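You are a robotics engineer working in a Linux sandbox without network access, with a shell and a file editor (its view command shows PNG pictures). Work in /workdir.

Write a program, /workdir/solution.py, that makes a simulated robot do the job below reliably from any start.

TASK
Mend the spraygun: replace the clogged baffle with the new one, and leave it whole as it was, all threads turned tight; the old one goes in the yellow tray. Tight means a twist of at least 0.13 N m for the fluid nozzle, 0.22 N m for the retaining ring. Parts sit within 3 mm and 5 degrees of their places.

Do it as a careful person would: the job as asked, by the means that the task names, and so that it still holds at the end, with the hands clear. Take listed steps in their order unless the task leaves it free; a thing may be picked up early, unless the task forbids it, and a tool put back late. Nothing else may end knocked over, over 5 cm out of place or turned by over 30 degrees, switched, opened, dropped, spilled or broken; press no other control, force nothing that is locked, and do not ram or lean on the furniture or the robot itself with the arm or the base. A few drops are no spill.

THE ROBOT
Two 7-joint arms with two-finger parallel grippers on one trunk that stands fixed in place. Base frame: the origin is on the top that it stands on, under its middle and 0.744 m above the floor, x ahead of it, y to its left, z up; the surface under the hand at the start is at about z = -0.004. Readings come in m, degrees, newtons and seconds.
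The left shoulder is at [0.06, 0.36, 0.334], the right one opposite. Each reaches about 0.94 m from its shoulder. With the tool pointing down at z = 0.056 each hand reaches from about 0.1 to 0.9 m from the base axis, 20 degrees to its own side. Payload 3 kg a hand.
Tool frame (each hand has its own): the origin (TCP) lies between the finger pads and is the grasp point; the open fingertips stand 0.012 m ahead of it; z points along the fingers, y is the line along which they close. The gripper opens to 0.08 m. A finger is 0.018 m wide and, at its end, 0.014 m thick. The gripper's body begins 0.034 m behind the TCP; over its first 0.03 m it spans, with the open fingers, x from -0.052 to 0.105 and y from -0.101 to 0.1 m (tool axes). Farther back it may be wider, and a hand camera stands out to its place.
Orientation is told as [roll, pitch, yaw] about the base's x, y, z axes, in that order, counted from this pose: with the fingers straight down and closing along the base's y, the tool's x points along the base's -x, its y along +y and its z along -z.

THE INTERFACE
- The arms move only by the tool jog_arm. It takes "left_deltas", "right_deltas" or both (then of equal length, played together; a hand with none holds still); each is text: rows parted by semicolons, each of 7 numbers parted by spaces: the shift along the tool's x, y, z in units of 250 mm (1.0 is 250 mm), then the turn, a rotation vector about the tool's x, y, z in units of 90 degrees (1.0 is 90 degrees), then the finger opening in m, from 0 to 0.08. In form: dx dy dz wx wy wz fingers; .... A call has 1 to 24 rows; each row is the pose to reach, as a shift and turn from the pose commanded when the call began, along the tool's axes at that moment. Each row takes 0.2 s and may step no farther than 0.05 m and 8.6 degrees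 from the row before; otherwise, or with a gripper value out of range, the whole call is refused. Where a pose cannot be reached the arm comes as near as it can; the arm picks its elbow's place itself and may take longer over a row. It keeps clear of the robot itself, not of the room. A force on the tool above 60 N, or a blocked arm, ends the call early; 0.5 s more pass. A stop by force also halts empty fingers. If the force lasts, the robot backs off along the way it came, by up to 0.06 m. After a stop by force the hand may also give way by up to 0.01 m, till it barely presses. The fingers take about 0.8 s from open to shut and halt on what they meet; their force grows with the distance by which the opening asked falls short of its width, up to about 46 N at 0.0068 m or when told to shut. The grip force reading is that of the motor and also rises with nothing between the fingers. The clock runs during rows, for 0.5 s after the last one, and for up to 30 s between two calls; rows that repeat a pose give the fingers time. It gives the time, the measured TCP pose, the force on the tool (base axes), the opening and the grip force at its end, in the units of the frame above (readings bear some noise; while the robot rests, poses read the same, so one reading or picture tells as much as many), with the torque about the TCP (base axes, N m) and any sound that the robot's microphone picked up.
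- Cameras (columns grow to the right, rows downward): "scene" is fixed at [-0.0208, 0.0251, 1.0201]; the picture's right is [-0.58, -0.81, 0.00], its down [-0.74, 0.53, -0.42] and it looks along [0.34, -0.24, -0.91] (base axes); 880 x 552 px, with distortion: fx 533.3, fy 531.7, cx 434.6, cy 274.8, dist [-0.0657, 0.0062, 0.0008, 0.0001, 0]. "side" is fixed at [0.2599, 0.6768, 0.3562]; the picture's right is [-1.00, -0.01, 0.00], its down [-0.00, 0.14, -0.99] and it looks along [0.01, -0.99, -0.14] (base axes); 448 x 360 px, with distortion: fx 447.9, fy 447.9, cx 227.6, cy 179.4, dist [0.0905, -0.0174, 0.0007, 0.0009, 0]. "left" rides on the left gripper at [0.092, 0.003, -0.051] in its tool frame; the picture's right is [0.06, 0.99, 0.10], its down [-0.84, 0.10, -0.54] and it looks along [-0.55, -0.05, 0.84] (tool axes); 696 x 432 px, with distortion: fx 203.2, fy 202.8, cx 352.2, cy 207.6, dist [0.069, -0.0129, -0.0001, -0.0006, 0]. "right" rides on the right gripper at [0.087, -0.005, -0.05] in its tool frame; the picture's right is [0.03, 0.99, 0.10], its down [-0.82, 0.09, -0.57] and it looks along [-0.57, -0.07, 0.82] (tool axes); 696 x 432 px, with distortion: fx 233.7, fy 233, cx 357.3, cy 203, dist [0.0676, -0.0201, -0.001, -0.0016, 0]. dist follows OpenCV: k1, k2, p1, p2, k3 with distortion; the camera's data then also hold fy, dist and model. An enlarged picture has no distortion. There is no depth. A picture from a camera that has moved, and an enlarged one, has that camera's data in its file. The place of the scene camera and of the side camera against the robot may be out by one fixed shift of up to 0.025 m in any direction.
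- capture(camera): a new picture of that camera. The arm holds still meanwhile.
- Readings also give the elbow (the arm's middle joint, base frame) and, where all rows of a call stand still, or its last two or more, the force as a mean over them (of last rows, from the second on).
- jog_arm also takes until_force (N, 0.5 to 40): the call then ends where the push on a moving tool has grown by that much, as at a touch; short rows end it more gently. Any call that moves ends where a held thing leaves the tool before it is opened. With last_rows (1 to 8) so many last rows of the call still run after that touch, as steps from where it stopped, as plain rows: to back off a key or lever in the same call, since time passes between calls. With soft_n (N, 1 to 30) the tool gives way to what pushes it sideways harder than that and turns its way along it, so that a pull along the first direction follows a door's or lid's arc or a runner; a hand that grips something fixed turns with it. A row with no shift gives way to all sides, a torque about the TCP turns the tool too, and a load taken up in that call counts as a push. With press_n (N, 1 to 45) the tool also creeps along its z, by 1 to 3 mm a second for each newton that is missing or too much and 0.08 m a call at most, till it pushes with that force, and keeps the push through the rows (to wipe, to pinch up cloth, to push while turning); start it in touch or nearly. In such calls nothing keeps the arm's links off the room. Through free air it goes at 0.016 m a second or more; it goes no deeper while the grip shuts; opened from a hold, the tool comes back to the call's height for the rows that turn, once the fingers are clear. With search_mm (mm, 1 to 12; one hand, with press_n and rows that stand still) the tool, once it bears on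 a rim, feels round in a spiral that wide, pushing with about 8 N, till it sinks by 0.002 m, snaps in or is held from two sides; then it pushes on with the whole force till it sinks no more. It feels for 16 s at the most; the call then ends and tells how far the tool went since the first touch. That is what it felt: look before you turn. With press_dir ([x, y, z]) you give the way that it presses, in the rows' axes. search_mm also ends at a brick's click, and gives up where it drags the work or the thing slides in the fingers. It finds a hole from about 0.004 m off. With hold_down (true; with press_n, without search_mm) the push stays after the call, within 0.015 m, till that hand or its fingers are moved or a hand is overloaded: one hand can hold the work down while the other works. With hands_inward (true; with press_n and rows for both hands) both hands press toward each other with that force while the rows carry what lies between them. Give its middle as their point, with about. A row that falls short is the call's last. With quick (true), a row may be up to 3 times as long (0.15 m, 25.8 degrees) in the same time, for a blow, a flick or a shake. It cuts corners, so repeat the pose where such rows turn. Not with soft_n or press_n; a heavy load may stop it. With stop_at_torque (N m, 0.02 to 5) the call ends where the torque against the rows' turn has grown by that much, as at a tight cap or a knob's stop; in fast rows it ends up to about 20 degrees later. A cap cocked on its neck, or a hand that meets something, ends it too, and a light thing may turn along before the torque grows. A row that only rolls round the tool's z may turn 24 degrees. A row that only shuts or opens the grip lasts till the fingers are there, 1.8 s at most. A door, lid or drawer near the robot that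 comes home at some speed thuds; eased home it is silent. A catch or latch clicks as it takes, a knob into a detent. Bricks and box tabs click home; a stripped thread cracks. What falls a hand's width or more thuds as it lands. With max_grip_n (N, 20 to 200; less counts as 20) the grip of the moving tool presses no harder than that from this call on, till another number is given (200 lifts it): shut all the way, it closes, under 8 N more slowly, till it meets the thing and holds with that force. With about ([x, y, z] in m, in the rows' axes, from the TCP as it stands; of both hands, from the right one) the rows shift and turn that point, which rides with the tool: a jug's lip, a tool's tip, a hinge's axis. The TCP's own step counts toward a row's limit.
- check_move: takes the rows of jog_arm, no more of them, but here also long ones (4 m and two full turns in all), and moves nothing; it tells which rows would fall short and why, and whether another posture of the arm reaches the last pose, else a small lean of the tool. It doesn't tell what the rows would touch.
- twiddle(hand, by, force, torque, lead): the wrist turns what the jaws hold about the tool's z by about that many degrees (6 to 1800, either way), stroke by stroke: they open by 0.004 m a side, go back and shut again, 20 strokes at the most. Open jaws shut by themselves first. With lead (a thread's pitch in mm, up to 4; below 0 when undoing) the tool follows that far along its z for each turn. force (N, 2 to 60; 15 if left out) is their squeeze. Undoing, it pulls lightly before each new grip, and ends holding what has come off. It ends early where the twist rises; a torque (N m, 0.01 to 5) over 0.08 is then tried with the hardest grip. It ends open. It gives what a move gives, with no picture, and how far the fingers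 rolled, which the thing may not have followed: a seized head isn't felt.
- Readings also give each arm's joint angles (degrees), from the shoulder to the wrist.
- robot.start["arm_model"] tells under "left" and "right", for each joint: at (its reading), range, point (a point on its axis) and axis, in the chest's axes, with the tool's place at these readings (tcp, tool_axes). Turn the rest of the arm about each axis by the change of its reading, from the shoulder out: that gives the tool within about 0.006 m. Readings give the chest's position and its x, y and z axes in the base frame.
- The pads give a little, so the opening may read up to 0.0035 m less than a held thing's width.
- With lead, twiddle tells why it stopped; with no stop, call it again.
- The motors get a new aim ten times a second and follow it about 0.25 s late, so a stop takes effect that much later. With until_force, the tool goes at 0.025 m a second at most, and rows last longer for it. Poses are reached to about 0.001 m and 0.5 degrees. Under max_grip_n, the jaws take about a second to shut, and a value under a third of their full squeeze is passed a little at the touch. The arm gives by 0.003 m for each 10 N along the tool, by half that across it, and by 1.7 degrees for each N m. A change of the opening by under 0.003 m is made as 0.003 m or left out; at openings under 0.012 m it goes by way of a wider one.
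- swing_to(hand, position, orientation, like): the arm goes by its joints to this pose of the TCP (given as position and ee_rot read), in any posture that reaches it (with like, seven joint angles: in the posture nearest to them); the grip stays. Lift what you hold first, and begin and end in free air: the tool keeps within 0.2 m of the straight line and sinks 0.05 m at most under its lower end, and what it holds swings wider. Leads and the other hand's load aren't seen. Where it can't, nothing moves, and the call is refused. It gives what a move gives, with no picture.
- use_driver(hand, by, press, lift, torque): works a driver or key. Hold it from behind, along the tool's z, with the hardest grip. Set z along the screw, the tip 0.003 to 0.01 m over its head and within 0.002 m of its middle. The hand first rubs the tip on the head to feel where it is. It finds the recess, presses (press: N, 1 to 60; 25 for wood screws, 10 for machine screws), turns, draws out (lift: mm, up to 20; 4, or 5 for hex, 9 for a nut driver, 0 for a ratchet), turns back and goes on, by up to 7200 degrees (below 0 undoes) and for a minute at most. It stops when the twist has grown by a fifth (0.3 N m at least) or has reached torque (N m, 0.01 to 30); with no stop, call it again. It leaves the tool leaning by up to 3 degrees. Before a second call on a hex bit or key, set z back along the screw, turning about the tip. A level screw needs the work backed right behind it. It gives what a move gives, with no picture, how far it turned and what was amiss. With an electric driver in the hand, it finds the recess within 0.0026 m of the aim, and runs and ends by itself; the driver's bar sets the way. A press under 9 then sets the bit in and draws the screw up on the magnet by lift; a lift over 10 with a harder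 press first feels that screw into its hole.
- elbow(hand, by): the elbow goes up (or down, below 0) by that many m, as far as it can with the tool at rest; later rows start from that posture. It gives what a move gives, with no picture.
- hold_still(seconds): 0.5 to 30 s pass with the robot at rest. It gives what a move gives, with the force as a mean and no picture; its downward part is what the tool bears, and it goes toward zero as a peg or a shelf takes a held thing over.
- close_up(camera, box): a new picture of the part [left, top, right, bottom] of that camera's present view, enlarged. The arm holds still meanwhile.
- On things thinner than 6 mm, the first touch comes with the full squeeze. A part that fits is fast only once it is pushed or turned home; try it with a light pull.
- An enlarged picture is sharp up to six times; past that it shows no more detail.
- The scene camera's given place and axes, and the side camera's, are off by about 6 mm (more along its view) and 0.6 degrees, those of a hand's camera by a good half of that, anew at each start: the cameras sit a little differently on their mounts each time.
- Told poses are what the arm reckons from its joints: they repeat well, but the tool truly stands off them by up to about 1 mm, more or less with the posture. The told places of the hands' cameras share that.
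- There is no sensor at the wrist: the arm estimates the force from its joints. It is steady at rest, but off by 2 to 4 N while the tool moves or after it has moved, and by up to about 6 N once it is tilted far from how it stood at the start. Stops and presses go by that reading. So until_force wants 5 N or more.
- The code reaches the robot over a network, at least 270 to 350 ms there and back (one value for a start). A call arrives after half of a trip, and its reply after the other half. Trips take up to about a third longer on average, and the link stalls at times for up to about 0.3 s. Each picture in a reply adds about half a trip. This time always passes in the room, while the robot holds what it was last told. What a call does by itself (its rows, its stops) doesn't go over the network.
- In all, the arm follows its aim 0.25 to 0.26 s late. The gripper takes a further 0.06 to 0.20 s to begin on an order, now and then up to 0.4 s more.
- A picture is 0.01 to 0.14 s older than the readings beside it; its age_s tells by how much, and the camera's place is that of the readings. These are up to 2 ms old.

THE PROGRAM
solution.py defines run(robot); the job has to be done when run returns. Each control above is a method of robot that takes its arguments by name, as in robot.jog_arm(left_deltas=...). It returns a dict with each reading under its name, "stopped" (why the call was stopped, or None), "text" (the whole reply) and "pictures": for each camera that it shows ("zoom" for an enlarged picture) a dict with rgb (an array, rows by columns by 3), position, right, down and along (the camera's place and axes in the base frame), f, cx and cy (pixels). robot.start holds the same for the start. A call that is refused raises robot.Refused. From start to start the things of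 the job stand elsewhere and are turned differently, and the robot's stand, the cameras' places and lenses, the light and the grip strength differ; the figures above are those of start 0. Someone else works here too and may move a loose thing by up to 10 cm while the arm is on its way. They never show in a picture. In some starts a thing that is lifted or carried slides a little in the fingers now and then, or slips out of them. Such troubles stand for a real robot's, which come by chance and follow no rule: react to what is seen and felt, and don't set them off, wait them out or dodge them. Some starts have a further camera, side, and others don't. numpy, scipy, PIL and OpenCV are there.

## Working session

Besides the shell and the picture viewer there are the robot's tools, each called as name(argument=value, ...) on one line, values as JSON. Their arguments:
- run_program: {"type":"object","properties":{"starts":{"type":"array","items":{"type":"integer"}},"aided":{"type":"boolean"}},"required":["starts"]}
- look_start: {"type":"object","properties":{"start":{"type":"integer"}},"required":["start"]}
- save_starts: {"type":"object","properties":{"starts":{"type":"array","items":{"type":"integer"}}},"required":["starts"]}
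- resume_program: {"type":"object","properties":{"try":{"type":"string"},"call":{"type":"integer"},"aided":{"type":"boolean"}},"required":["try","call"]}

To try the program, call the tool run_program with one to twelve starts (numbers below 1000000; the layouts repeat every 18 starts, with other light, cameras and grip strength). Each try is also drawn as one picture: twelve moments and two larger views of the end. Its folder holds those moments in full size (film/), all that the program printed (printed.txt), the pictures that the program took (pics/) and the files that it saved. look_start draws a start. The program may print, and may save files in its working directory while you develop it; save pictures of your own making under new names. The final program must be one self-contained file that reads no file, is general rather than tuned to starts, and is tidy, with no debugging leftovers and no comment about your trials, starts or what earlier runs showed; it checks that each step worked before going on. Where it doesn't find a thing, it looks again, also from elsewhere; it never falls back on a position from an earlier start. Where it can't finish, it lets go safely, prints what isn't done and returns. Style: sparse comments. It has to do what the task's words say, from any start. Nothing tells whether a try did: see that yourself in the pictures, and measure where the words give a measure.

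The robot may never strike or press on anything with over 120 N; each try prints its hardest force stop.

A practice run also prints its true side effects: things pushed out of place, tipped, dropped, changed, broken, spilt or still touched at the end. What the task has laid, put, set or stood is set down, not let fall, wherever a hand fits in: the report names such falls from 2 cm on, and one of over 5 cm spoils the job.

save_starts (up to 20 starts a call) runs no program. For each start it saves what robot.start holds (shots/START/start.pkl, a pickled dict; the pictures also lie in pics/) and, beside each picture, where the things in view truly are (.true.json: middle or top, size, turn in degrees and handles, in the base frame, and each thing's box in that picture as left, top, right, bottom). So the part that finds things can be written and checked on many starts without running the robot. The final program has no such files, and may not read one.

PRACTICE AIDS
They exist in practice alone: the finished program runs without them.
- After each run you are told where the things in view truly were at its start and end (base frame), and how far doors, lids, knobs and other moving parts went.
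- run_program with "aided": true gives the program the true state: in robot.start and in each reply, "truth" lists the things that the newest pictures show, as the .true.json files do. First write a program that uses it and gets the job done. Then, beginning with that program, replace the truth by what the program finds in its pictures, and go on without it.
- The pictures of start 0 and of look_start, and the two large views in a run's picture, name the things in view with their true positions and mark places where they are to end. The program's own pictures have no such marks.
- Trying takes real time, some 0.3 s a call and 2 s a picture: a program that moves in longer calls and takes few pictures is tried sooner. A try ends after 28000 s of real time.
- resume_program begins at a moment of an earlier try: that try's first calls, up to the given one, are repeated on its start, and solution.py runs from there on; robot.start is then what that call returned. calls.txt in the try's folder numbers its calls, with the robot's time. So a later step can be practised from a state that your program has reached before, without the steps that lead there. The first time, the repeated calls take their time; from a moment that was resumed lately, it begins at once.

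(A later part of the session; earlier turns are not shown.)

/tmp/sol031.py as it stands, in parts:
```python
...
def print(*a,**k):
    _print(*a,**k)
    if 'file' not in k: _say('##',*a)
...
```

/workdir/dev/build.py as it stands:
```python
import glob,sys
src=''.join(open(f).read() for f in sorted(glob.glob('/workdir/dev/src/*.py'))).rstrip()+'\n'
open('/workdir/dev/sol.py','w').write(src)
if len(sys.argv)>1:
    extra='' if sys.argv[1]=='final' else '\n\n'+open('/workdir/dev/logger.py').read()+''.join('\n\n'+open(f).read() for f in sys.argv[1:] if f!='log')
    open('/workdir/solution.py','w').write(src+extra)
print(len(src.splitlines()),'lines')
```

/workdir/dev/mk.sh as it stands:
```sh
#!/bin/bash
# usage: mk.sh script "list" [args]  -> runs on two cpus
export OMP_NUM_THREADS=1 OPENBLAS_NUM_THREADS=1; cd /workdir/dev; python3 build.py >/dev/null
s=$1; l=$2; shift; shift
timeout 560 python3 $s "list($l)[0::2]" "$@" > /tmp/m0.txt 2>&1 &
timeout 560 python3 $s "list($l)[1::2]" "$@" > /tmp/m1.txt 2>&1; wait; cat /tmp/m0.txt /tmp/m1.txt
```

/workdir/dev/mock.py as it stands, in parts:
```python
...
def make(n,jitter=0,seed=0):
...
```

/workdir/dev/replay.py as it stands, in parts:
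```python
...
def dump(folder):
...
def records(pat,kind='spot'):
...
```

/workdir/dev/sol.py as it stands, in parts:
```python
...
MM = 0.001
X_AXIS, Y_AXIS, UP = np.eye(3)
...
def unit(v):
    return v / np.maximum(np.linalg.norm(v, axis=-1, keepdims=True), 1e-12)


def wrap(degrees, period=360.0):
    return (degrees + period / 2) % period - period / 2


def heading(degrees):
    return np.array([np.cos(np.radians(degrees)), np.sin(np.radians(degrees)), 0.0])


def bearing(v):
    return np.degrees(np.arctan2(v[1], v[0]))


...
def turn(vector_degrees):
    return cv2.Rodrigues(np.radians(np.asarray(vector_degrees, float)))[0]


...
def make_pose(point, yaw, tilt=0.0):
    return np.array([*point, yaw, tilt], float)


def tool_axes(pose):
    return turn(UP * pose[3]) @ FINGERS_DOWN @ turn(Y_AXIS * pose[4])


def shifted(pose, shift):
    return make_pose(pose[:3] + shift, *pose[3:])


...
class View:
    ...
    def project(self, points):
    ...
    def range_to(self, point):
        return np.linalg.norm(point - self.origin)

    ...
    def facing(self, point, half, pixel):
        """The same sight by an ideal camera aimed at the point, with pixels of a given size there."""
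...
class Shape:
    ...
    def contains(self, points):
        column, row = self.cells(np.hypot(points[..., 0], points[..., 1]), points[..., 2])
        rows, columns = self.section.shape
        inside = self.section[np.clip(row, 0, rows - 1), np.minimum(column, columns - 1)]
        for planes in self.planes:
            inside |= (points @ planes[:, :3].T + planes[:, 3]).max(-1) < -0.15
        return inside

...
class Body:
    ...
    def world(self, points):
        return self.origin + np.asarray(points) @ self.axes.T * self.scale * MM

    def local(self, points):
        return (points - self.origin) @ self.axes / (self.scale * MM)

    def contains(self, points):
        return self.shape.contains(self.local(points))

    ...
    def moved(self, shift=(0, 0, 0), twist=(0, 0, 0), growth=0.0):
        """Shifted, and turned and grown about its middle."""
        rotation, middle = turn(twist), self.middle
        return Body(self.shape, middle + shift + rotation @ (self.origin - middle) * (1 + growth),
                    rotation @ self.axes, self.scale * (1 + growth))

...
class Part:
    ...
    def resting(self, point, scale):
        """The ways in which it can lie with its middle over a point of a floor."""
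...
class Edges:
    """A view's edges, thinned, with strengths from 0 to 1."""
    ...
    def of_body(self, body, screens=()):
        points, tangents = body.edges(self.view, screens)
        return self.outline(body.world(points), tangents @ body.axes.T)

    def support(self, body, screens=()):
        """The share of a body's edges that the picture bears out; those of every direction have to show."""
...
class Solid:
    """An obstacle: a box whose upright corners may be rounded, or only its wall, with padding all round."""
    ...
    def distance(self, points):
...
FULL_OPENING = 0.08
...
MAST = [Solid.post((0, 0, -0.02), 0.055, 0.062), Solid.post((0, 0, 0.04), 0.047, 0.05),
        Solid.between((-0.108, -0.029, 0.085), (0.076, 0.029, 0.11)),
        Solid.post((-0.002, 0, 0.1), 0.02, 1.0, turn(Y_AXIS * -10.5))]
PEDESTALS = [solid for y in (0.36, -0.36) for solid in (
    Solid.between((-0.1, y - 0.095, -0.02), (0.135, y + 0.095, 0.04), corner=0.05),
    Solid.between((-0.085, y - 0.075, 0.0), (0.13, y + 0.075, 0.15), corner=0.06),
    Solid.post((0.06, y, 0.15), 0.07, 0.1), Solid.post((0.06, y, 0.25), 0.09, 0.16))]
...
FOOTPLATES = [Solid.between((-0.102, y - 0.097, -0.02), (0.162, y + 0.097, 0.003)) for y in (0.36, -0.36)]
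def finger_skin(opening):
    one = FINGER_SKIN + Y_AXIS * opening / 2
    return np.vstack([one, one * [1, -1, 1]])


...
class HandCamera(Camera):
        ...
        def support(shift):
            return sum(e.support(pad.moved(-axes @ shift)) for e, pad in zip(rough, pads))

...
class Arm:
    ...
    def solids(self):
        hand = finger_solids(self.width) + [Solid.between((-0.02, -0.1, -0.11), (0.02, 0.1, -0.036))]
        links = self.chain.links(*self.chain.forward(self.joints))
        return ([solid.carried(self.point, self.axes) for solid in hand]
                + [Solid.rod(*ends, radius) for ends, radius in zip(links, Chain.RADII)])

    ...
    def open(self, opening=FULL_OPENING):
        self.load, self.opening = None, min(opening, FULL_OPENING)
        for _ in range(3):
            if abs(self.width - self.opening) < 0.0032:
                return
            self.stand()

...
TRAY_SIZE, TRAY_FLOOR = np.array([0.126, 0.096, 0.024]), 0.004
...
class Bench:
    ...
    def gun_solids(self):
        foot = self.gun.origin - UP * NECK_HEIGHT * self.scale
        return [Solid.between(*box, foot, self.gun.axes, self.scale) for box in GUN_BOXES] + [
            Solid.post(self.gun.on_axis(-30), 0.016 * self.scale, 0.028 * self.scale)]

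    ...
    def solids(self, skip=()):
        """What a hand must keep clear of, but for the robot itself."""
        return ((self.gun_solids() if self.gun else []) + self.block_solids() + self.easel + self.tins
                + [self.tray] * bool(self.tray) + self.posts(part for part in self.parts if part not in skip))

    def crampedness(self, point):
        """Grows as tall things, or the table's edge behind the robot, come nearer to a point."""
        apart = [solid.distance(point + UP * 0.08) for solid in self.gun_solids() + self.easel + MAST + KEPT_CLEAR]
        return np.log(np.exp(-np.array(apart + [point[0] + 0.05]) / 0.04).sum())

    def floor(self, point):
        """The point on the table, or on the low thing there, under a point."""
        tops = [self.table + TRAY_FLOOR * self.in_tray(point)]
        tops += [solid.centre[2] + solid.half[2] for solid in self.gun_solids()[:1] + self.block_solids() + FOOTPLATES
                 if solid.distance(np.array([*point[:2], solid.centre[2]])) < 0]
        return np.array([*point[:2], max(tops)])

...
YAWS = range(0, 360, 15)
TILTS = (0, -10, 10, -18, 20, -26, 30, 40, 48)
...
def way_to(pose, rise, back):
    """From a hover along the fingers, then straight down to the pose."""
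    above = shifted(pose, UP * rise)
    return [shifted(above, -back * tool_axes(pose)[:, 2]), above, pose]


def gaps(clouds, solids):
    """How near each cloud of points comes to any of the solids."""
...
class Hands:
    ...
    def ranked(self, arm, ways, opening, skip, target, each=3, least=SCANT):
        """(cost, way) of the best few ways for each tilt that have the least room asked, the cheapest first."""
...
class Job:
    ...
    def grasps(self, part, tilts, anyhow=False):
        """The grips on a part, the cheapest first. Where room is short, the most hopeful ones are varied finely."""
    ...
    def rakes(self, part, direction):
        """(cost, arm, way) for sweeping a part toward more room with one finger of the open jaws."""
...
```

View /tmp/a.png

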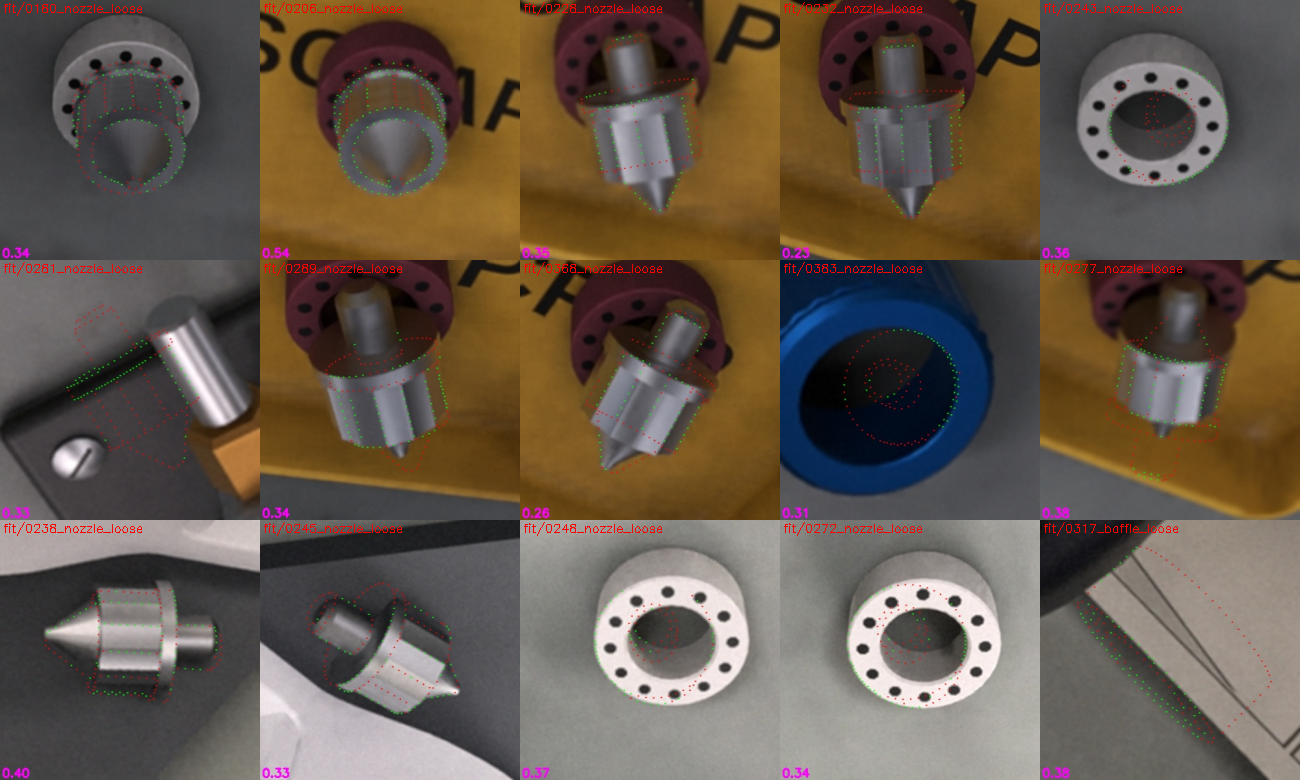

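```bash
cd /workdir && cat dev/src/b_shapes.py
```

```text
# ---------------------------------------------------------------- shapes

def circle(radius, centre, spacing):
    angles = np.linspace(0, 2 * np.pi, max(6, round(2 * np.pi * radius / spacing)), endpoint=False)
    out = np.column_stack([np.cos(angles), np.sin(angles), 0 * angles])
    return centre + radius * out, np.cross(UP, out)


def joined(curves):
    return tuple(np.vstack(column) for column in zip(*curves))


class Shape:
    """Turned parts, in mm: anticlockwise outlines of (radius, height), drawn lines and convex lumps."""

    CELL, SPACING = 0.2, 1.2

    def __init__(self, outlines, lines=(), lumps=()):
        self.outlines = [np.array(outline, float) for outline in outlines]
        self.lines, self.lumps = list(lines), list(lumps)
        corners = np.vstack(self.outlines)
        self.radius, self.low = corners[:, 0].max(), corners[:, 1].min()
        self.high = max([corners[:, 1].max()] + [lump[:, 2].max() for lump in lumps])
        curves = [circle(r, UP * z, self.SPACING) for r, z in np.unique(corners, axis=0) if r > 0] + self.lines
        for lump in self.lumps:
            curves += [along_edges(lump[:4], self.SPACING), along_edges(lump[4:], self.SPACING)]
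            curves += [along_edges(lump[i::4], self.SPACING, closed=False) for i in range(4)]
        self.creases = joined(curves)
        self.skin = np.vstack([circle(r, UP * z, 5)[0] for outline in self.outlines
                               for r, z in along_edges(outline, 4)[0]])
        self.planes = [ConvexHull(lump).equations for lump in self.lumps]
        section = np.zeros(self.cells(self.radius, self.high)[::-1] + 3, np.uint8)
        for outline in self.outlines:
            cv2.fillPoly(section, [self.cells(*outline.T).T.astype(np.int32)], 1)
        self.section = cv2.erode(section, np.ones((3, 3))) > 0

    @classmethod
    def stack(cls, *layers):
        return cls([outline + (0, z) for shape, z in layers for outline in shape.outlines],
                   [(points + UP * z, tangents) for shape, z in layers for points, tangents in shape.lines],
                   [lump + UP * z for shape, z in layers for lump in shape.lumps])

    def cells(self, r, z):
        return np.rint([r / self.CELL, (z - self.low) / self.CELL + 2]).astype(int)

    def contains(self, points):
        column, row = self.cells(np.hypot(points[..., 0], points[..., 1]), points[..., 2])
        rows, columns = self.section.shape
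        inside = self.section[np.clip(row, 0, rows - 1), np.minimum(column, columns - 1)]
        for planes in self.planes:
            inside |= (points @ planes[:, :3].T + planes[:, 3]).max(-1) < -0.15
        return inside

    def edges(self, eye):
        """Points and tangents of the creases and contours that can be seen from the eye."""
        curves = [self.creases]
        for outline in self.outlines:
            for (r0, z0), (r1, z1) in zip(outline, np.roll(outline, -1, axis=0)):
                cosine = (r0 + (r1 - r0) * (eye[2] - z0) / max(z1 - z0, 1e-6)) / max(np.hypot(*eye[:2]), 1e-6)
                if z1 - z0 > 1.5 and abs(cosine) < 1:
                    for side in (-1, 1):
                        out = heading(bearing(eye) + side * np.degrees(np.arccos(cosine)))
                        curves.append(along_edges([r0 * out + UP * z0, r1 * out + UP * z1], self.SPACING, False))
        points, tangents = joined(curves)
        seen = self.seen(points, eye)
        return points[seen], tangents[seen]

    def seen(self, points, eye):
        marches = points[:, None] + unit(eye - points)[:, None] * np.geomspace(0.5, 55, 45)[:, None]
        return ~self.contains(marches).any(1)


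class Wire:
    """A shape of lines alone, in mm."""

    def __init__(self, curves):
        self.creases = joined(curves)
        points = self.creases[0]
        self.radius, self.low, self.high = np.hypot(*points[:, :2].T).max(), points[:, 2].min(), points[:, 2].max()
        self.skin = points * [0.8, 0.8, 1]

    def edges(self, eye):
        return self.creases

    def seen(self, points, eye):
        return np.ones(len(points), bool)


class Body:
    """A shape at a place."""

    def __init__(self, shape, origin, axes=None, scale=1.0):
        self.shape, self.origin, self.scale = shape, np.array(origin, float), scale
        self.axes = np.eye(3) if axes is None else axes

    def world(self, points):
        return self.origin + np.asarray(points) @ self.axes.T * self.scale * MM

    def local(self, points):
        return (points - self.origin) @ self.axes / (self.scale * MM)

    def contains(self, points):
        return self.shape.contains(self.local(points))

    def on_axis(self, height):
        return self.world(UP * height)

    @property
    def middle(self):
        return self.on_axis((self.shape.low + self.shape.high) / 2)

    @property
    def reach(self):
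        return np.hypot(self.shape.radius, (self.shape.high - self.shape.low) / 2) * self.scale * MM

    @property
    def yaw(self):
        return bearing(self.axes[:, 0])

    @property
    def lean(self):
        return np.degrees(np.arccos(np.clip(self.axes[2, 2], -1, 1)))

    @property
    def bottom(self):
        return self.world(self.shape.creases[0])[:, 2].min()

    def moved(self, shift=(0, 0, 0), twist=(0, 0, 0), growth=0.0):
        """Shifted, and turned and grown about its middle."""
        rotation, middle = turn(twist), self.middle
        return Body(self.shape, middle + shift + rotation @ (self.origin - middle) * (1 + growth),
                    rotation @ self.axes, self.scale * (1 + growth))

    def edges(self, view, screens=()):
        """The edges, in the shape's own frame, that are in the picture and behind no screen; none of them twice."""
        points, tangents = self.shape.edges(self.local(view.origin))
        world = self.world(points)
        seen = view.shows(world, 3)
        marches = world[:, None] + unit(view.origin - world)[:, None] * np.geomspace(0.001, 0.08, 30)[:, None]
        for screen in screens:
            seen &= ~screen.contains(marches).any(1)
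        near = 0.55 * MM * view.focal[0] / view.range_to(self.middle)
        for first, second in sorted(KDTree(view.project(world)).query_pairs(near)):
            seen[second] &= not seen[first]
        return points[seen], tangents[seen]


def horn(side):
    return np.array([(side * x, y, z) for x, y, z in [
        (4.55, -4, 21.8), (11, -4, 21.8), (11, 4, 21.8), (4.55, 4, 21.8),
        (7.75, -2.7, 29.9), (10.5, -2.7, 29.9), (10.5, 2.7, 29.9), (7.75, 2.7, 29.9)]])


NECK_SHAPE = Shape([[(3.9, -14), (15.75, -14), (15.75, -10.5), (14.5, -10.5), (14.5, -1.2), (13.4, 0), (6.6, 0),
                     (6.6, 7), (5.65, 8), (3.9, 8)]])
BAFFLE_SHAPE = Shape([[(7.1, 0), (12.35, 0), (12.35, 10.3), (7.1, 10.3)]],
                     [circle(1.05, 9.9 * heading(a) + UP * z, 1.2) for a in range(0, 360, 30) for z in (0, 10.3)])
NOZZLE_SHAPE = Shape([[(0, 0.2), (2.6, 0.2), (3.6, 1.2), (3.6, 8.7), (9.27, 8.7), (9.27, 11), (8.4, 11), (8.4, 21),
                       (6.3, 21), (1.1, 28.8), (0, 28.8)]],
                     [along_edges([8.55 * heading(a) + UP * z for z in (11, 21)], 1.2, False) for a in range(15, 360, 30)])
CAP_SHAPE = Shape([[(10, 0), (13.8, 0), (13.8, 2.6), (12.2, 2.6), (12.2, 20.35), (10.85, 21.8), (2.5, 21.8),
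                    (10, 13)]], lumps=[horn(1), horn(-1)])
RING_SHAPE = Shape([[(15.2, 0), (18.6, 0), (19.35, 0.9), (19.35, 20.6), (18.95, 21.9), (17.65, 23.4), (12.85, 23.4),
                     (12.85, 20.5), (15.2, 20.5)]])
BLOCK_SHAPE = Wire([along_edges(side * np.array(line), 2, closed=False) for side in (-1, 1) for line in (
    [(-22.5, 16.6, 0), (22.5, 16.6, 0)], [(25.75, -13.5, 0), (25.75, 13.5, 0)])]
    + [circle(4.7, 0 * UP, 0.7), circle(2.9, (19.1, 0, 1.1), 2), circle(2.9, (-19.1, 0, 1.1), 2)])
PAD_SHAPES = {side: Wire([along_edges(np.array(line) * [1, side, 1], 0.8, closed=False) for line in (
    [(8.85, 8.6, -5.4), (8.85, 8.6, 7)], [(-8.3, 7.65, -6.5), (8.3, 7.65, -6.5)], [(8.4, 1, 8.8), (8.4, 7.6, 8.8)],
    [(-8.85, 0, 0), (-8.85, 0, -6.4), (-8.85, 7.2, -6.4)], [(8.85, 0, -6.4), (8.85, 7.2, -6.4)])]) for side in (-1, 1)}


class Colour(namedtuple("Colour", "hue span saturation brightness")):
    def mask(self, tones):
        hue, saturation, brightness = np.moveaxis(tones, -1, 0)
        return ((np.abs(wrap(hue - self.hue)) <= self.span) & (saturation == np.clip(saturation, *self.saturation))
                & (brightness == np.clip(brightness, *self.brightness)))


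BLUE = Colour(215, 28, (0.42, 1), (0.05, 9))
BRASS = Colour(40, 26, (0.38, 1), (0.1, 9))
YELLOW = Colour(44, 16, (0.5, 1), (0.3, 9))
RED = Colour(0, 30, (0.28, 1), (0.1, 9))
WOOD = Colour(35, 50, (0.18, 1), (0.4, 9))
WHITE = Colour(0, 180, (0, 0.3), (1.1, 9))
STEEL = Colour(0, 180, (0, 0.45), (0.02, 9))
DARK = Colour(0, 180, (0, 0.5), (0.02, 0.62))
BARE = Colour(0, 180, (0, 0.14), (0.68, 1.25))

Thread = namedtuple("Thread", "pitch length torque")


class Part:
    """A thing to be found, and where it was last seen. Sizes are in mm, for a gun of scale 1.

    The jaws take it across width, down to the height tip. It bears on its face at the height foot, and
    belongs at the height seat on the gun. It looks the same after a turn by period, and can rest at the leans.
    """

    def __init__(self, name, shape, colour, width=0.0, tip=0.0, foot=0.0, seat=0.0, period=0, leans=(0,),
                 thread=None, grip=35):
        self.name, self.shape, self.colour, self.thread, self.grip = name, shape, colour, thread, grip
        self.width, self.tip, self.foot, self.seat, self.period, self.leans = width, tip, foot, seat, period, leans
        self.body = self.hold = None
        self.fallen = self.lost = False

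    def spun(self, body):
        step = 10 if self.period < 90 else 15
        return [body.moved(twist=body.axes[:, 2] * spin) for spin in range(0, max(self.period, 1), step)]

    def seen_as(self, body):
        """Takes a new sighting; of the turns that look alike, the one nearest to the last is meant."""
        spin = turn_vector(body.axes.T @ self.body.axes)[2]
        self.body = body.moved(twist=body.axes[:, 2] * (spin - wrap(spin, self.period or 1)))

    def resting(self, point, scale):
        """The ways in which it can lie with its middle over a point of a floor."""
        bodies = []
        for lean in self.leans:
            body = Body(self.shape, point, turn(Y_AXIS * lean), scale)
            body = body.moved([*(point - body.middle)[:2], point[2] - body.bottom])
            if lean % 180:
                rolled = self.spun(body)[::3]
                bodies += [other.moved(twist=UP * yaw) for other in rolled for yaw in range(0, 360, 15)]
            else:
                bodies += self.spun(body)
        return bodies
```

```bash
cd /workdir/dev
cat t_rake2.py; echo ------; cat t_move.py; echo -----; cat t_drop.py; export OMP_NUM_THREADS=1 OPENBLAS_NUM_THREADS=1; (nohup python3 replay.py "[163,166,164,162,165]" 040 > /tmp/r0.txt 2>&1 &  nohup python3 replay.py "[172,170,169,167]" 040 > /tmp/r1.txt 2>&1 &) 
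```

```text
import sys; sys.path.insert(0,'/workdir/dev')
from mock import *; from t_move import moved
for k in eval(sys.argv[1]):
    if k==-1:
        R,J,B=make(7); R.true[B.new]=B.new.body=B.new.body.moved([*(np.array([.086,-.2385])-B.new.body.origin[:2]),0]); B.tray=Solid([.054,-.161,B.table+.012],TRAY_SIZE/2,turn(UP*16),.012,wall=.006)
    else: R,J,B=moved(k)
    rk=J.rake
    def rake(q): rk(q); R.true[q]=q.body; R.log.append(' RAKE%s%s'%(q.body.middle[:2],J.hands.working.pose[3:].round()))
    J.rake=rake
    ok,said,t=play(R,J); print(k,ok,'cpu %.0f'%t,''.join(R.log)[:400],said,flush=True)
------
import sys; sys.path.insert(0,'/workdir/dev')
from mock import *
def moved(seed):
    rng=np.random.default_rng(seed); n=seed%18; R,J,B=make(n); b0=B.new.body
    for _ in range(200):
        d=heading(rng.uniform(0,360))*rng.uniform(.05,.1); path=b0.middle+np.outer(np.linspace(.1,1,20),d); path[:,2]=B.table+.003
        gap=np.min([s.distance(path) for s in B.solids([B.new])+MAST+PEDESTALS+FOOTPLATES],0)
        if gap.min()>.0135 and gap[-1]>.02 and path[-1,0]>-.02: break
    B.new.body=R.true[B.new]=b0.moved(d)
    return R,J,B
if __name__=='__main__':
  bad=0;N=0
  for seed in eval(sys.argv[1]):
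    R,J,B=moved(seed); N+=1
    for q in (B.ring,B.cap,B.nozzle,B.old): q.body=None
    g=J.grasps(B.new,TILTS)
    if not g:
        a=J.grasps(B.new,TILTS,anyhow=True); p=B.new.body.middle; bad+=not a
        near={k:round(min(s.distance(p) for s in v)*1000) for k,v in dict(gun=B.gun_solids(),mast=MAST,ped=PEDESTALS,tray=[B.tray],easel=B.easel).items()}
        print(seed,seed%18,'fetch' if a else 'NONE',p[:2],B.gun.local(p)[:2].round(),{k:v for k,v in near.items() if v<75},flush=True)
  print('bad',bad,'of',N)
-----
import sys; sys.path.insert(0,'/workdir/dev')
from mock import *
def scenario(seed,verbose=False):
    rng=np.random.default_rng(seed); n=seed%18; R,J,B=make(n); J.ATTEMPTS=6
    name=['ring','cap','nozzle','old','new'][seed//18%5]; part=getattr(B,name); out=[]
    lean=rng.choice(part.leans,p={'ring':[.5,.3,.2],'cap':[.3,.5,.15,.05],'nozzle':[.5,.45,.05]}.get(name,[.8,.2]))
    def drop(q):
        while True:
            p=B.gun.origin+[*rng.normal(0,.06,2),0]; c=[b for b in q.resting(B.floor(p),B.scale) if abs(b.lean-lean)<1]; b=c[rng.integers(len(c))]
            if p[0]>-.01 and min(s.distance(b.world(b.shape.skin)+UP*.001).min() for s in B.solids([q])+MAST+PEDESTALS)>0: out.append(B.gun.local(p)[:2].round()); return b
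    grab=R.grab
    def g(k):
        grab(k)
        if R.held[1] is part and not out: R.drops[R.picks]=drop; R.log.clear()
    R.grab=g
    steps=J.steps(); keep={'ring':[0,2,9],'cap':[0,2,3,8],'nozzle':[0,2,3,4,5,6,7],'old':[0,2,3,4,5],'new':[0,2,3,4,5,6]}[name]; J.steps=lambda:[steps[i] for i in keep]
    ok,said,t=play(R,J)
    if not ok or verbose or len(R.log)>7: print(seed,n,name,lean,out,'OK' if ok else 'FAIL','cpu %.0f'%t,''.join(R.log)[:200],[s[:44] for s in said[1:2]],flush=True)
    else: print('.',end='',flush=True)
if __name__=='__main__':
    for seed in eval(sys.argv[1]): scenario(seed,len(sys.argv)>2)
```

```bash
cd /workdir/dev && cat > stuck.py <<'E'
import sys; sys.path.insert(0,'/workdir/dev')
from mock import *; from t_move import moved
REAL={-1:(7,'new',(.086,-.2385),0),-2:(3,'old',(.275,-.127),0),-3:(9,'new',(.104,.028),0),-4:(10,'nozzle',(.098,-.281),95)}
def case(k):
    """k<0 real, k<1000 moved baffle, else dropped part"""
    if 0<=k<1000: R,J,B=moved(k); part=B.new; b=part.body
    elif k<0:
        n,name,xy,lean=REAL[k]; R,J,B=make(n); part=getattr(B,name)
        if k==-1: B.tray=Solid([.054,-.161,B.table+.012],TRAY_SIZE/2,turn(UP*16),.012,wall=.006)
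        b=[b for b in part.resting(B.floor(np.array([*xy,0])),B.scale) if abs(b.lean-lean)<1][0]
    else:
        rng=np.random.default_rng(k); R,J,B=make(k%18); name=['ring','cap','nozzle','old','new','nozzle'][k//18%6]; part=getattr(B,name)
        lean=rng.choice(part.leans,p={'ring':[.5,.3,.2],'cap':[.3,.5,.15,.05],'nozzle':[.6,.35,.05]}.get(name,[.8,.2]))
        while True:
            p=B.gun.origin+[*rng.normal(0,.09,2),0]; c=[b for b in part.resting(B.floor(p),B.scale) if abs(b.lean-lean)<1]; b=c[rng.integers(len(c))]
            if p[0]>-.01 and min(s.distance(b.world(b.shape.skin)+UP*.001).min() for s in B.solids([part])+MAST+PEDESTALS)>0: break
    for q in (B.ring,B.cap,B.nozzle,B.old): q.body=None
    part.body=R.true[part]=b
    return R,J,B,part
def free(J,q): return bool(J.grasps(q,TILTS) or J.grasps(q,TILTS,anyhow=True))
def where(B,q):
    p=q.body.middle; near={k:round(min(s.distance(p) for s in v)*1000) for k,v in dict(gun=B.gun_solids()[1:],mast=MAST,ped=PEDESTALS,tray=[B.tray],easel=B.easel,tin=B.tins).items()}
    return q.name[-6:],round(q.body.lean),(p[:2]*1000).round(),B.gun.local(p)[:2].round(),{k:v for k,v in near.items() if v<90}
if __name__=='__main__':
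    if sys.argv[2]=='find':
        print([k for k in eval(sys.argv[1]) if not (lambda R,J,B,q:free(J,q))(*case(k))])
    else:
      good=0
      for k in eval(sys.argv[1]):
        R,J,B,q=case(k); w=where(B,q); log=[]; t=time.process_time(); ok=False
        for i in range(4):
            P=[p for d in YAWS for p in J.rakes(q,d)]
            if not P: break
            c,arm,way=min(P,key=lambda p:p[0]); d=way[3][:3]-way[2][:3]; q.body=q.body.moved(d-.003*unit(d))
            log.append('%d@%d/%d'%(np.linalg.norm(d)*1000,wrap(way[2][3]-bearing(d)),way[2][4]))
            if free(J,q): ok=True; break
        good+=ok
        print(k,'ok' if ok else 'STUCK',*(() if ok else w),*log,'%.0fs'%(time.process_time()-t),flush=True)
      print('freed',good)
E
sleep 240; cat /tmp/r0.txt /tmp/r1.txt; ls ../data | grep 040; ps aux | grep replay | head -3
```

```text
040_start163.pkl
040_start170.pkl
040_start172.pkl
agent    11758  0.0  0.0   4320  2688 ?        S    10:54   0:00 grep replay
```

```bash
cd /workdir/dev && ./mk.sh stuck.py "[-1,-2,-3,-4]+list(range(270))+list(range(1080,1296))" find
```

```text
(no output)
```

```bash
cd /workdir/dev && export OMP_NUM_THREADS=1 OPENBLAS_NUM_THREADS=1; while pgrep -f "python3.13 replay.py" >/dev/null; do sleep 5; done; L="[-1,-2,-3,-4]+list(range(270))+list(range(1080,1296))"; python3 stuck.py "($L)[0::2]" find > /tmp/s0.txt 2>&1 & python3 stuck.py "($L)[1::2]" find > /tmp/s1.txt 2>&1; wait; cat /tmp/s0.txt /tmp/s1.txt /tmp/r0.txt /tmp/r1.txt; ls ../data | grep 040
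```

```text
Still running in the background as job /tmp/bash_jobs.1000/1afc52637372 (pid 11795).
```

```bash
J=/tmp/bash_jobs.1000/1afc52637372; for i in $(seq 110); do [ -f $J/rc ] && break; sleep 5; done; cat $J/rc $J/stdout $J/stderr; pgrep -af "stuck|replay" | cut -c1-160
```

```text
0
[-1, -3, 24, 38, 186, 204, 240, 1088, 1106, 1124, 1126, 1138, 1158, 1178, 1192, 1208, 1226, 1230, 1238, 1254, 1264, 1268, 1282, 1284, 1286]
[-2, -4, 23, 81, 87, 99, 105, 153, 189, 207, 231, 239, 261, 1091, 1095, 1099, 1107, 1145, 1163, 1165, 1171, 1199, 1203, 1219, 1221, 1237, 1255, 1261, 1273, 1279, 1289]
040_start162.pkl
040_start163.pkl
040_start164.pkl
040_start165.pkl
040_start166.pkl
040_start167.pkl
040_start169.pkl
040_start170.pkl
040_start172.pkl
```

```bash
cd /workdir/dev && echo "[-1,-2,-3,-4,24,38,186,204,240,23,81,87,99,105,153,189,207,231,239,261,1088,1106,1124,1126,1138,1158,1178,1192,1208,1226,1230,1238,1254,1264,1268,1282,1284,1286,1091,1095,1099,1107,1145,1163,1165,1171,1199,1203,1219,1221,1237,1255,1261,1273,1279,1289]" > stuck.txt && ./mk.sh stuck.py "$(cat stuck.txt)" rake | sort -n | cut -c1-130
```

```text
-4 STUCK nozzle 95 [  98. -281.] [-180.  -35.] {'ped': -14} 0s
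-3 STUCK baffle 0 [104.  28.] [ 64. -92.] {'gun': 67, 'mast': 53} 2s
-2 STUCK baffle 0 [ 275. -127.] [141.  22.] {'gun': 23} 2s
-1 ok 22@90/-26 52@-89/-18 6s
freed 4
freed 7
23 STUCK baffle 0 [295. -35.] [-46.   1.] {'gun': 23, 'easel': 82} 3s
24 STUCK baffle 0 [150. -65.] [-17.  28.] {'gun': 24} 3s
38 ok 53@90/20 4s
81 STUCK baffle 0 [ 78. -19.] [ 110. -117.] {'mast': 25, 'tray': 89} 3s
87 STUCK baffle 0 [ 59. -56.] [  54. -103.] {'gun': 86, 'mast': 26} 1s
99 STUCK baffle 0 [115.  33.] [ 59. -81.] {'gun': 57, 'mast': 65} 2s
105 STUCK baffle 0 [ 86. -78.] [ 77. -81.] {'gun': 60, 'mast': 61} 1s
153 STUCK baffle 0 [93. -6.] [  97. -103.] {'gun': 80, 'mast': 38} 2s
186 STUCK baffle 0 [139. -55.] [-4. 30.] {'gun': 25} 2s
189 STUCK baffle 0 [ 76. -38.] [ 129. -118.] {'mast': 30, 'tray': 71} 2s
204 STUCK baffle 0 [172. -73.] [-35.  17.] {'gun': 19} 3s
207 STUCK baffle 0 [121.  31.] [ 61. -76.] {'gun': 51, 'mast': 70} 2s
231 STUCK baffle 0 [ 64. -63.] [ 61. -99.] {'gun': 81, 'mast': 35} 1s
239 STUCK baffle 0 [319. -69.] [-11.  22.] {'gun': 18, 'easel': 62} 3s
240 ok 53@-90/30 3s
261 STUCK baffle 0 [90. 22.] [  69. -106.] {'gun': 82, 'mast': 37} 2s
1088 STUCK g ring 90 [328. -80.] [-14.  34.] {'gun': 24, 'easel': 40} 2s
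1091 STUCK g ring 0 [ 308. -139.] [24. 63.] {'gun': 57, 'easel': 55} 2s
1095 STUCK g ring 0 [131. -13.] [ 21. -34.] {'gun': 25, 'mast': 77} 3s
1099 ok 53@90/30 3s
1106 STUCK ir cap 95 [336. -76.] [-17.  41.] {'gun': 33, 'easel': 29} 1s
1107 STUCK ir cap 95 [70. 35.] [  58. -125.] {'mast': 23} 3s
1124 STUCK nozzle 95 [346. -65.] [-27.  50.] {'gun': 43, 'easel': 18} 1s
1126 ok 53@-90/-10 1s
1138 STUCK baffle 0 [170. -71.] [-20. -10.] {'gun': 16} 4s
1145 STUCK baffle 0 [ 360. -173.] [-7. 17.] {'gun': 17} 3s
1158 STUCK baffle 0 [57. 37.] [108.  32.] {'gun': 22, 'mast': 13} 1s
1163 STUCK baffle 0 [ 270. -179.] [-10.  97.] {'easel': 17} 0s
1165 STUCK baffle 0 [122.  18.] [-23.  25.] {'gun': 22, 'mast': 68} 3s
1171 STUCK nozzle 133 [ 59. -39.] [ 26. -88.] {'gun': 81, 'mast': 16} 2s
1178 STUCK nozzle 95 [ 264. -260.] [150. -24.] {'gun': 25} 2s
1192 STUCK g ring 180 [139. -67.] [-42. -30.] {'gun': 26} 3s
1199 STUCK g ring 180 [ 342. -129.] [32. 32.] {'gun': 22, 'easel': 89} 2s
1203 STUCK g ring 0 [100.   3.] [  5. -61.] {'gun': 55, 'mast': 45} 2s
1208 ok 53@-90/40 1s
1219 STUCK ir cap 95 [ 57. -69.] [ -1. -69.] {'gun': 64, 'mast': 34} 2s
1221 STUCK ir cap 135 [134. -26.] [ 33. -33.] {'gun': 23, 'mast': 82} 3s
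1226 STUCK nozzle 95 [299. -40.] [-8. 34.] {'gun': 25} 1s
1230 STUCK nozzle 95 [124. -26.] [25. 23.] {'gun': 14, 'mast': 72} 3s
1237 ok 53@-90/10 6s
1238 STUCK nozzle 133 [228.  -0.] [ 19. -25.] {'gun': 16} 3s
1254 STUCK baffle 0 [ 83. -89.] [ 14. -78.] {'gun': 71, 'mast': 67, 'tray': 19} 0s
1255 STUCK baffle 0 [ 61. -50.] [-11. -56.] {'gun': 52, 'mast': 24} 2s
1261 STUCK baffle 0 [67. 56.] [-37. -27.] {'gun': 26, 'mast': 33} 2s
1264 ok 53@90/-10 10s
1268 ok 53@-89/20 4s
1273 STUCK baffle 0 [115.   8.] [-20.  15.] {'gun': 17, 'mast': 61} 3s
1279 ok 53@89/20 2s
1282 STUCK nozzle 133 [ 298. -180.] [135.  17.] {'gun': 15} 2s
1284 STUCK nozzle 95 [198. -51.] [-36. -14.] {'gun': 15} 2s
1286 STUCK nozzle 95 [ 356. -119.] [22. 59.] {'gun': 53, 'easel': 13} 0s
1289 ok 52@90/40 3s
```

```bash
cd /workdir/dev && cat > t_push.py <<'E'
import sys; sys.path.insert(0,'/workdir/dev')
import sol; from sol import *
from itertools import product
MODE=sys.argv[2]
def rakes(self,part,direction):
    bench, middle, along = self.bench, part.body.middle, heading(direction)
    skin, path = part.body.world(part.shape.creases[0]), np.outer(np.arange(6) * 0.01, along)
    clear = gaps(skin + UP * 0.002 + path[1:, None], bench.solids([part]) + MAST + PEDESTALS + FOOTPLATES) > 0
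    out=[]
    n=np.cumprod(clear).sum()
    for sweep in [path[n]]+([path[2]] if n>3 and 'S' in MODE else []):
        gain = bench.crampedness(middle) - bench.crampedness(middle + sweep)
        if gain <= 0 or sweep @ along < 0.015: continue
        ways=[]; floor=bench.floor(middle); top=skin[:,2].max()
        for quarter,tilt,finger in product(range(0,360,90),TILTS,np.split(finger_skin(FULL_OPENING),2)) if 'P' in MODE else ():
            finger=finger@tool_axes(make_pose(UP,direction+quarter,tilt)).T
            z=floor[2]+.003-finger[:,2].min()
            tip=finger[finger[:,2]<finger[:,2].min()+.006].mean(0)
            ahead=((finger[finger[:,2]+z<top]-tip)@along).max()+((middle-skin)@along).max()+.004
            for aside in (0,-.005,.005):
                point=middle-along*ahead-tip+aside*np.cross(UP,along); point[2]=z
                way=way_to(make_pose(point,direction+quarter,tilt),.016,.05); ways.append(way+[shifted(way[-1],sweep+.003*along)])
        for yaw,tilt,finger in product(YAWS,TILTS,np.split(finger_skin(FULL_OPENING),2)) if 'D' in MODE and direction%30==0 else ():
            finger=finger@tool_axes(make_pose(UP,yaw,tilt)).T
            tip=finger[finger[:,2]<finger[:,2].min()+.0005].mean(0)
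            point=np.array([*middle[:2],top])-tip
            way=way_to(make_pose(point,yaw,tilt),.008,.05); ways.append(way+[shifted(way[-1],sweep+.003*along)])
        out+=[(cost - 300 * gain, arm, way) for arm in self.hands.arms for cost, way in self.hands.ranked(arm, ways, FULL_OPENING, [part], middle, 1)]
    return out
Job.rakes=rakes
import runpy; runpy.run_path('/workdir/dev/stuck.py',run_name='__main__')
E
sed -i 's/timeout 560/timeout ${TO:-560}/g' mk.sh
(TO=3000 ./mk.sh t_push.py "$(cat stuck.txt)" P > /tmp/P.txt; TO=3000 ./mk.sh t_push.py "$(cat stuck.txt)" D > /tmp/D.txt) ; for m in P D; do grep freed /tmp/$m.txt; grep " ok " /tmp/$m.txt | sort -n | tr '\n' ';'; echo; done
```

```text
Still running in the background as job /tmp/bash_jobs.1000/727450e63940 (pid 12221).
```

```bash
cd /workdir/dev && cat > looks.py <<'E'
"""Caches every loose sighting (final fit + near view + label) in /tmp/looks.pkl"""
import sys; sys.path.insert(0,'/workdir/dev')
import sol,pickle; from sol import *
from replay import records
out=[]
for r in records('0[34]*'):
    if r['who']!='sight_loose' or r['part']=='nozzle rest' or r['support']<.2 or len(r['args'])<8: continue
    t=r['truth'].get({'new baffle':'baffle'}.get(r['part'],r['part']))
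    if not t: continue
    view,b,screens=r['args'][0],r['body'],r['args'][7]
    pixel=max(b.reach/120,0.2*MM,view.range_to(b.middle)/1800); near=view.facing(b.middle,1.25*b.reach,pixel)
    d=np.linalg.norm(b.middle-t['centre']); dl=abs(b.lean-t.get('tilt',b.lean))
    if 'baffle' in r['part']: dl=min(dl,180-dl)
    label='true' if d<.006+.02*view.range_to(b.middle) and dl<15 else 'near' if d<.035 else 'false'
    e=Edges(near,contrast=.01); uv,n=e.of_body(b,screens); skin=b.world(b.shape.skin)
    buried=np.any([s.contains(skin) for s in screens],0).mean()
    out.append(dict(run=r['run'],n=r['n'],part=r['part'],label=label,rng=view.range_to(b.middle),sup=r['support'],raw=e.support(b,screens),lean=b.lean,rgb=np.clip(near.rgb,0,255).astype(np.uint8),uv=uv,nrm=n,buried=buried,shown=len(uv)/max(1,len(e.of_body(b)[0])),mid=near.project(b.middle),pixel=pixel))
pickle.dump(out,open('/workdir/data/looks.bin','wb')); print(len(out))
E
J=/tmp/bash_jobs.1000/727450e63940; for i in $(seq 112); do [ -f $J/rc ] && break; sleep 5; done; cat $J/stdout; grep freed /tmp/P.txt;  grep " ok " /tmp/P.txt | sort -n | tr '\n' ';'; cat /tmp/m0.txt /tmp/m1.txt | wc -l
```

```text
freed 7
freed 4
-1 ok 22@90/-26 52@-89/-18 11s;38 ok 53@-89/48 16s;240 ok 52@90/40 14s;1099 ok 53@90/30 11s;1126 ok 32@-89/-18 6s;1178 ok 53@90/-18 11s;1208 ok 53@-89/40 6s;1237 ok 53@-90/10 13s;1264 ok 52@90/-10 20s;1279 ok 53@89/20 8s;1289 ok 52@90/40 11s;
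freed 14
freed 15
-2 ok 53@150/-26 7s;-1 ok 22@180/-26 7s;38 ok 52@60/40 15s;81 ok 53@74/30 13s;87 ok 53@-104/-26 9s;99 ok 52@-90/0 8s;105 ok 53@-120/0 10s;189 ok 53@29/30 13s;204 ok 52@30/40 16s;207 ok 52@-90/0 11s;231 ok 53@-75/-26 8s;240 ok 53@-15/48 16s;261 ok 53@-90/20 12s;1088 ok 53@-90/20 14s;1091 ok 52@45/30 13s;1099 ok 53@30/20 10s;1106 ok 53@-90/10 53@105/-10 16s;1107 ok 52@-89/40 15s;1124 ok 43@-75/10 52@75/-10 9s;1126 ok 52@-104/-26 4s;1178 ok 52@135/10 13s;1199 ok 52@30/30 12s;1208 ok 53@15/30 8s;1221 ok 33@90/-26 15s;1226 ok 52@15/30 6s;1238 ok 53@-30/40 14s;1279 ok 53@135/10 9s;1282 ok 53@-29/20 9s;1284 ok 53@45/48 9s;
freed 7
freed 4
-1 ok 22@90/-26 52@-89/-18 11s;38 ok 53@-89/48 16s;240 ok 52@90/40 14s;1099 ok 53@90/30 11s;1126 ok 32@-89/-18 6s;1178 ok 53@90/-18 11s;1208 ok 53@-89/40 6s;1237 ok 53@-90/10 13s;1264 ok 52@90/-10 20s;1279 ok 53@89/20 8s;1289 ok 52@90/40 11s;58
```

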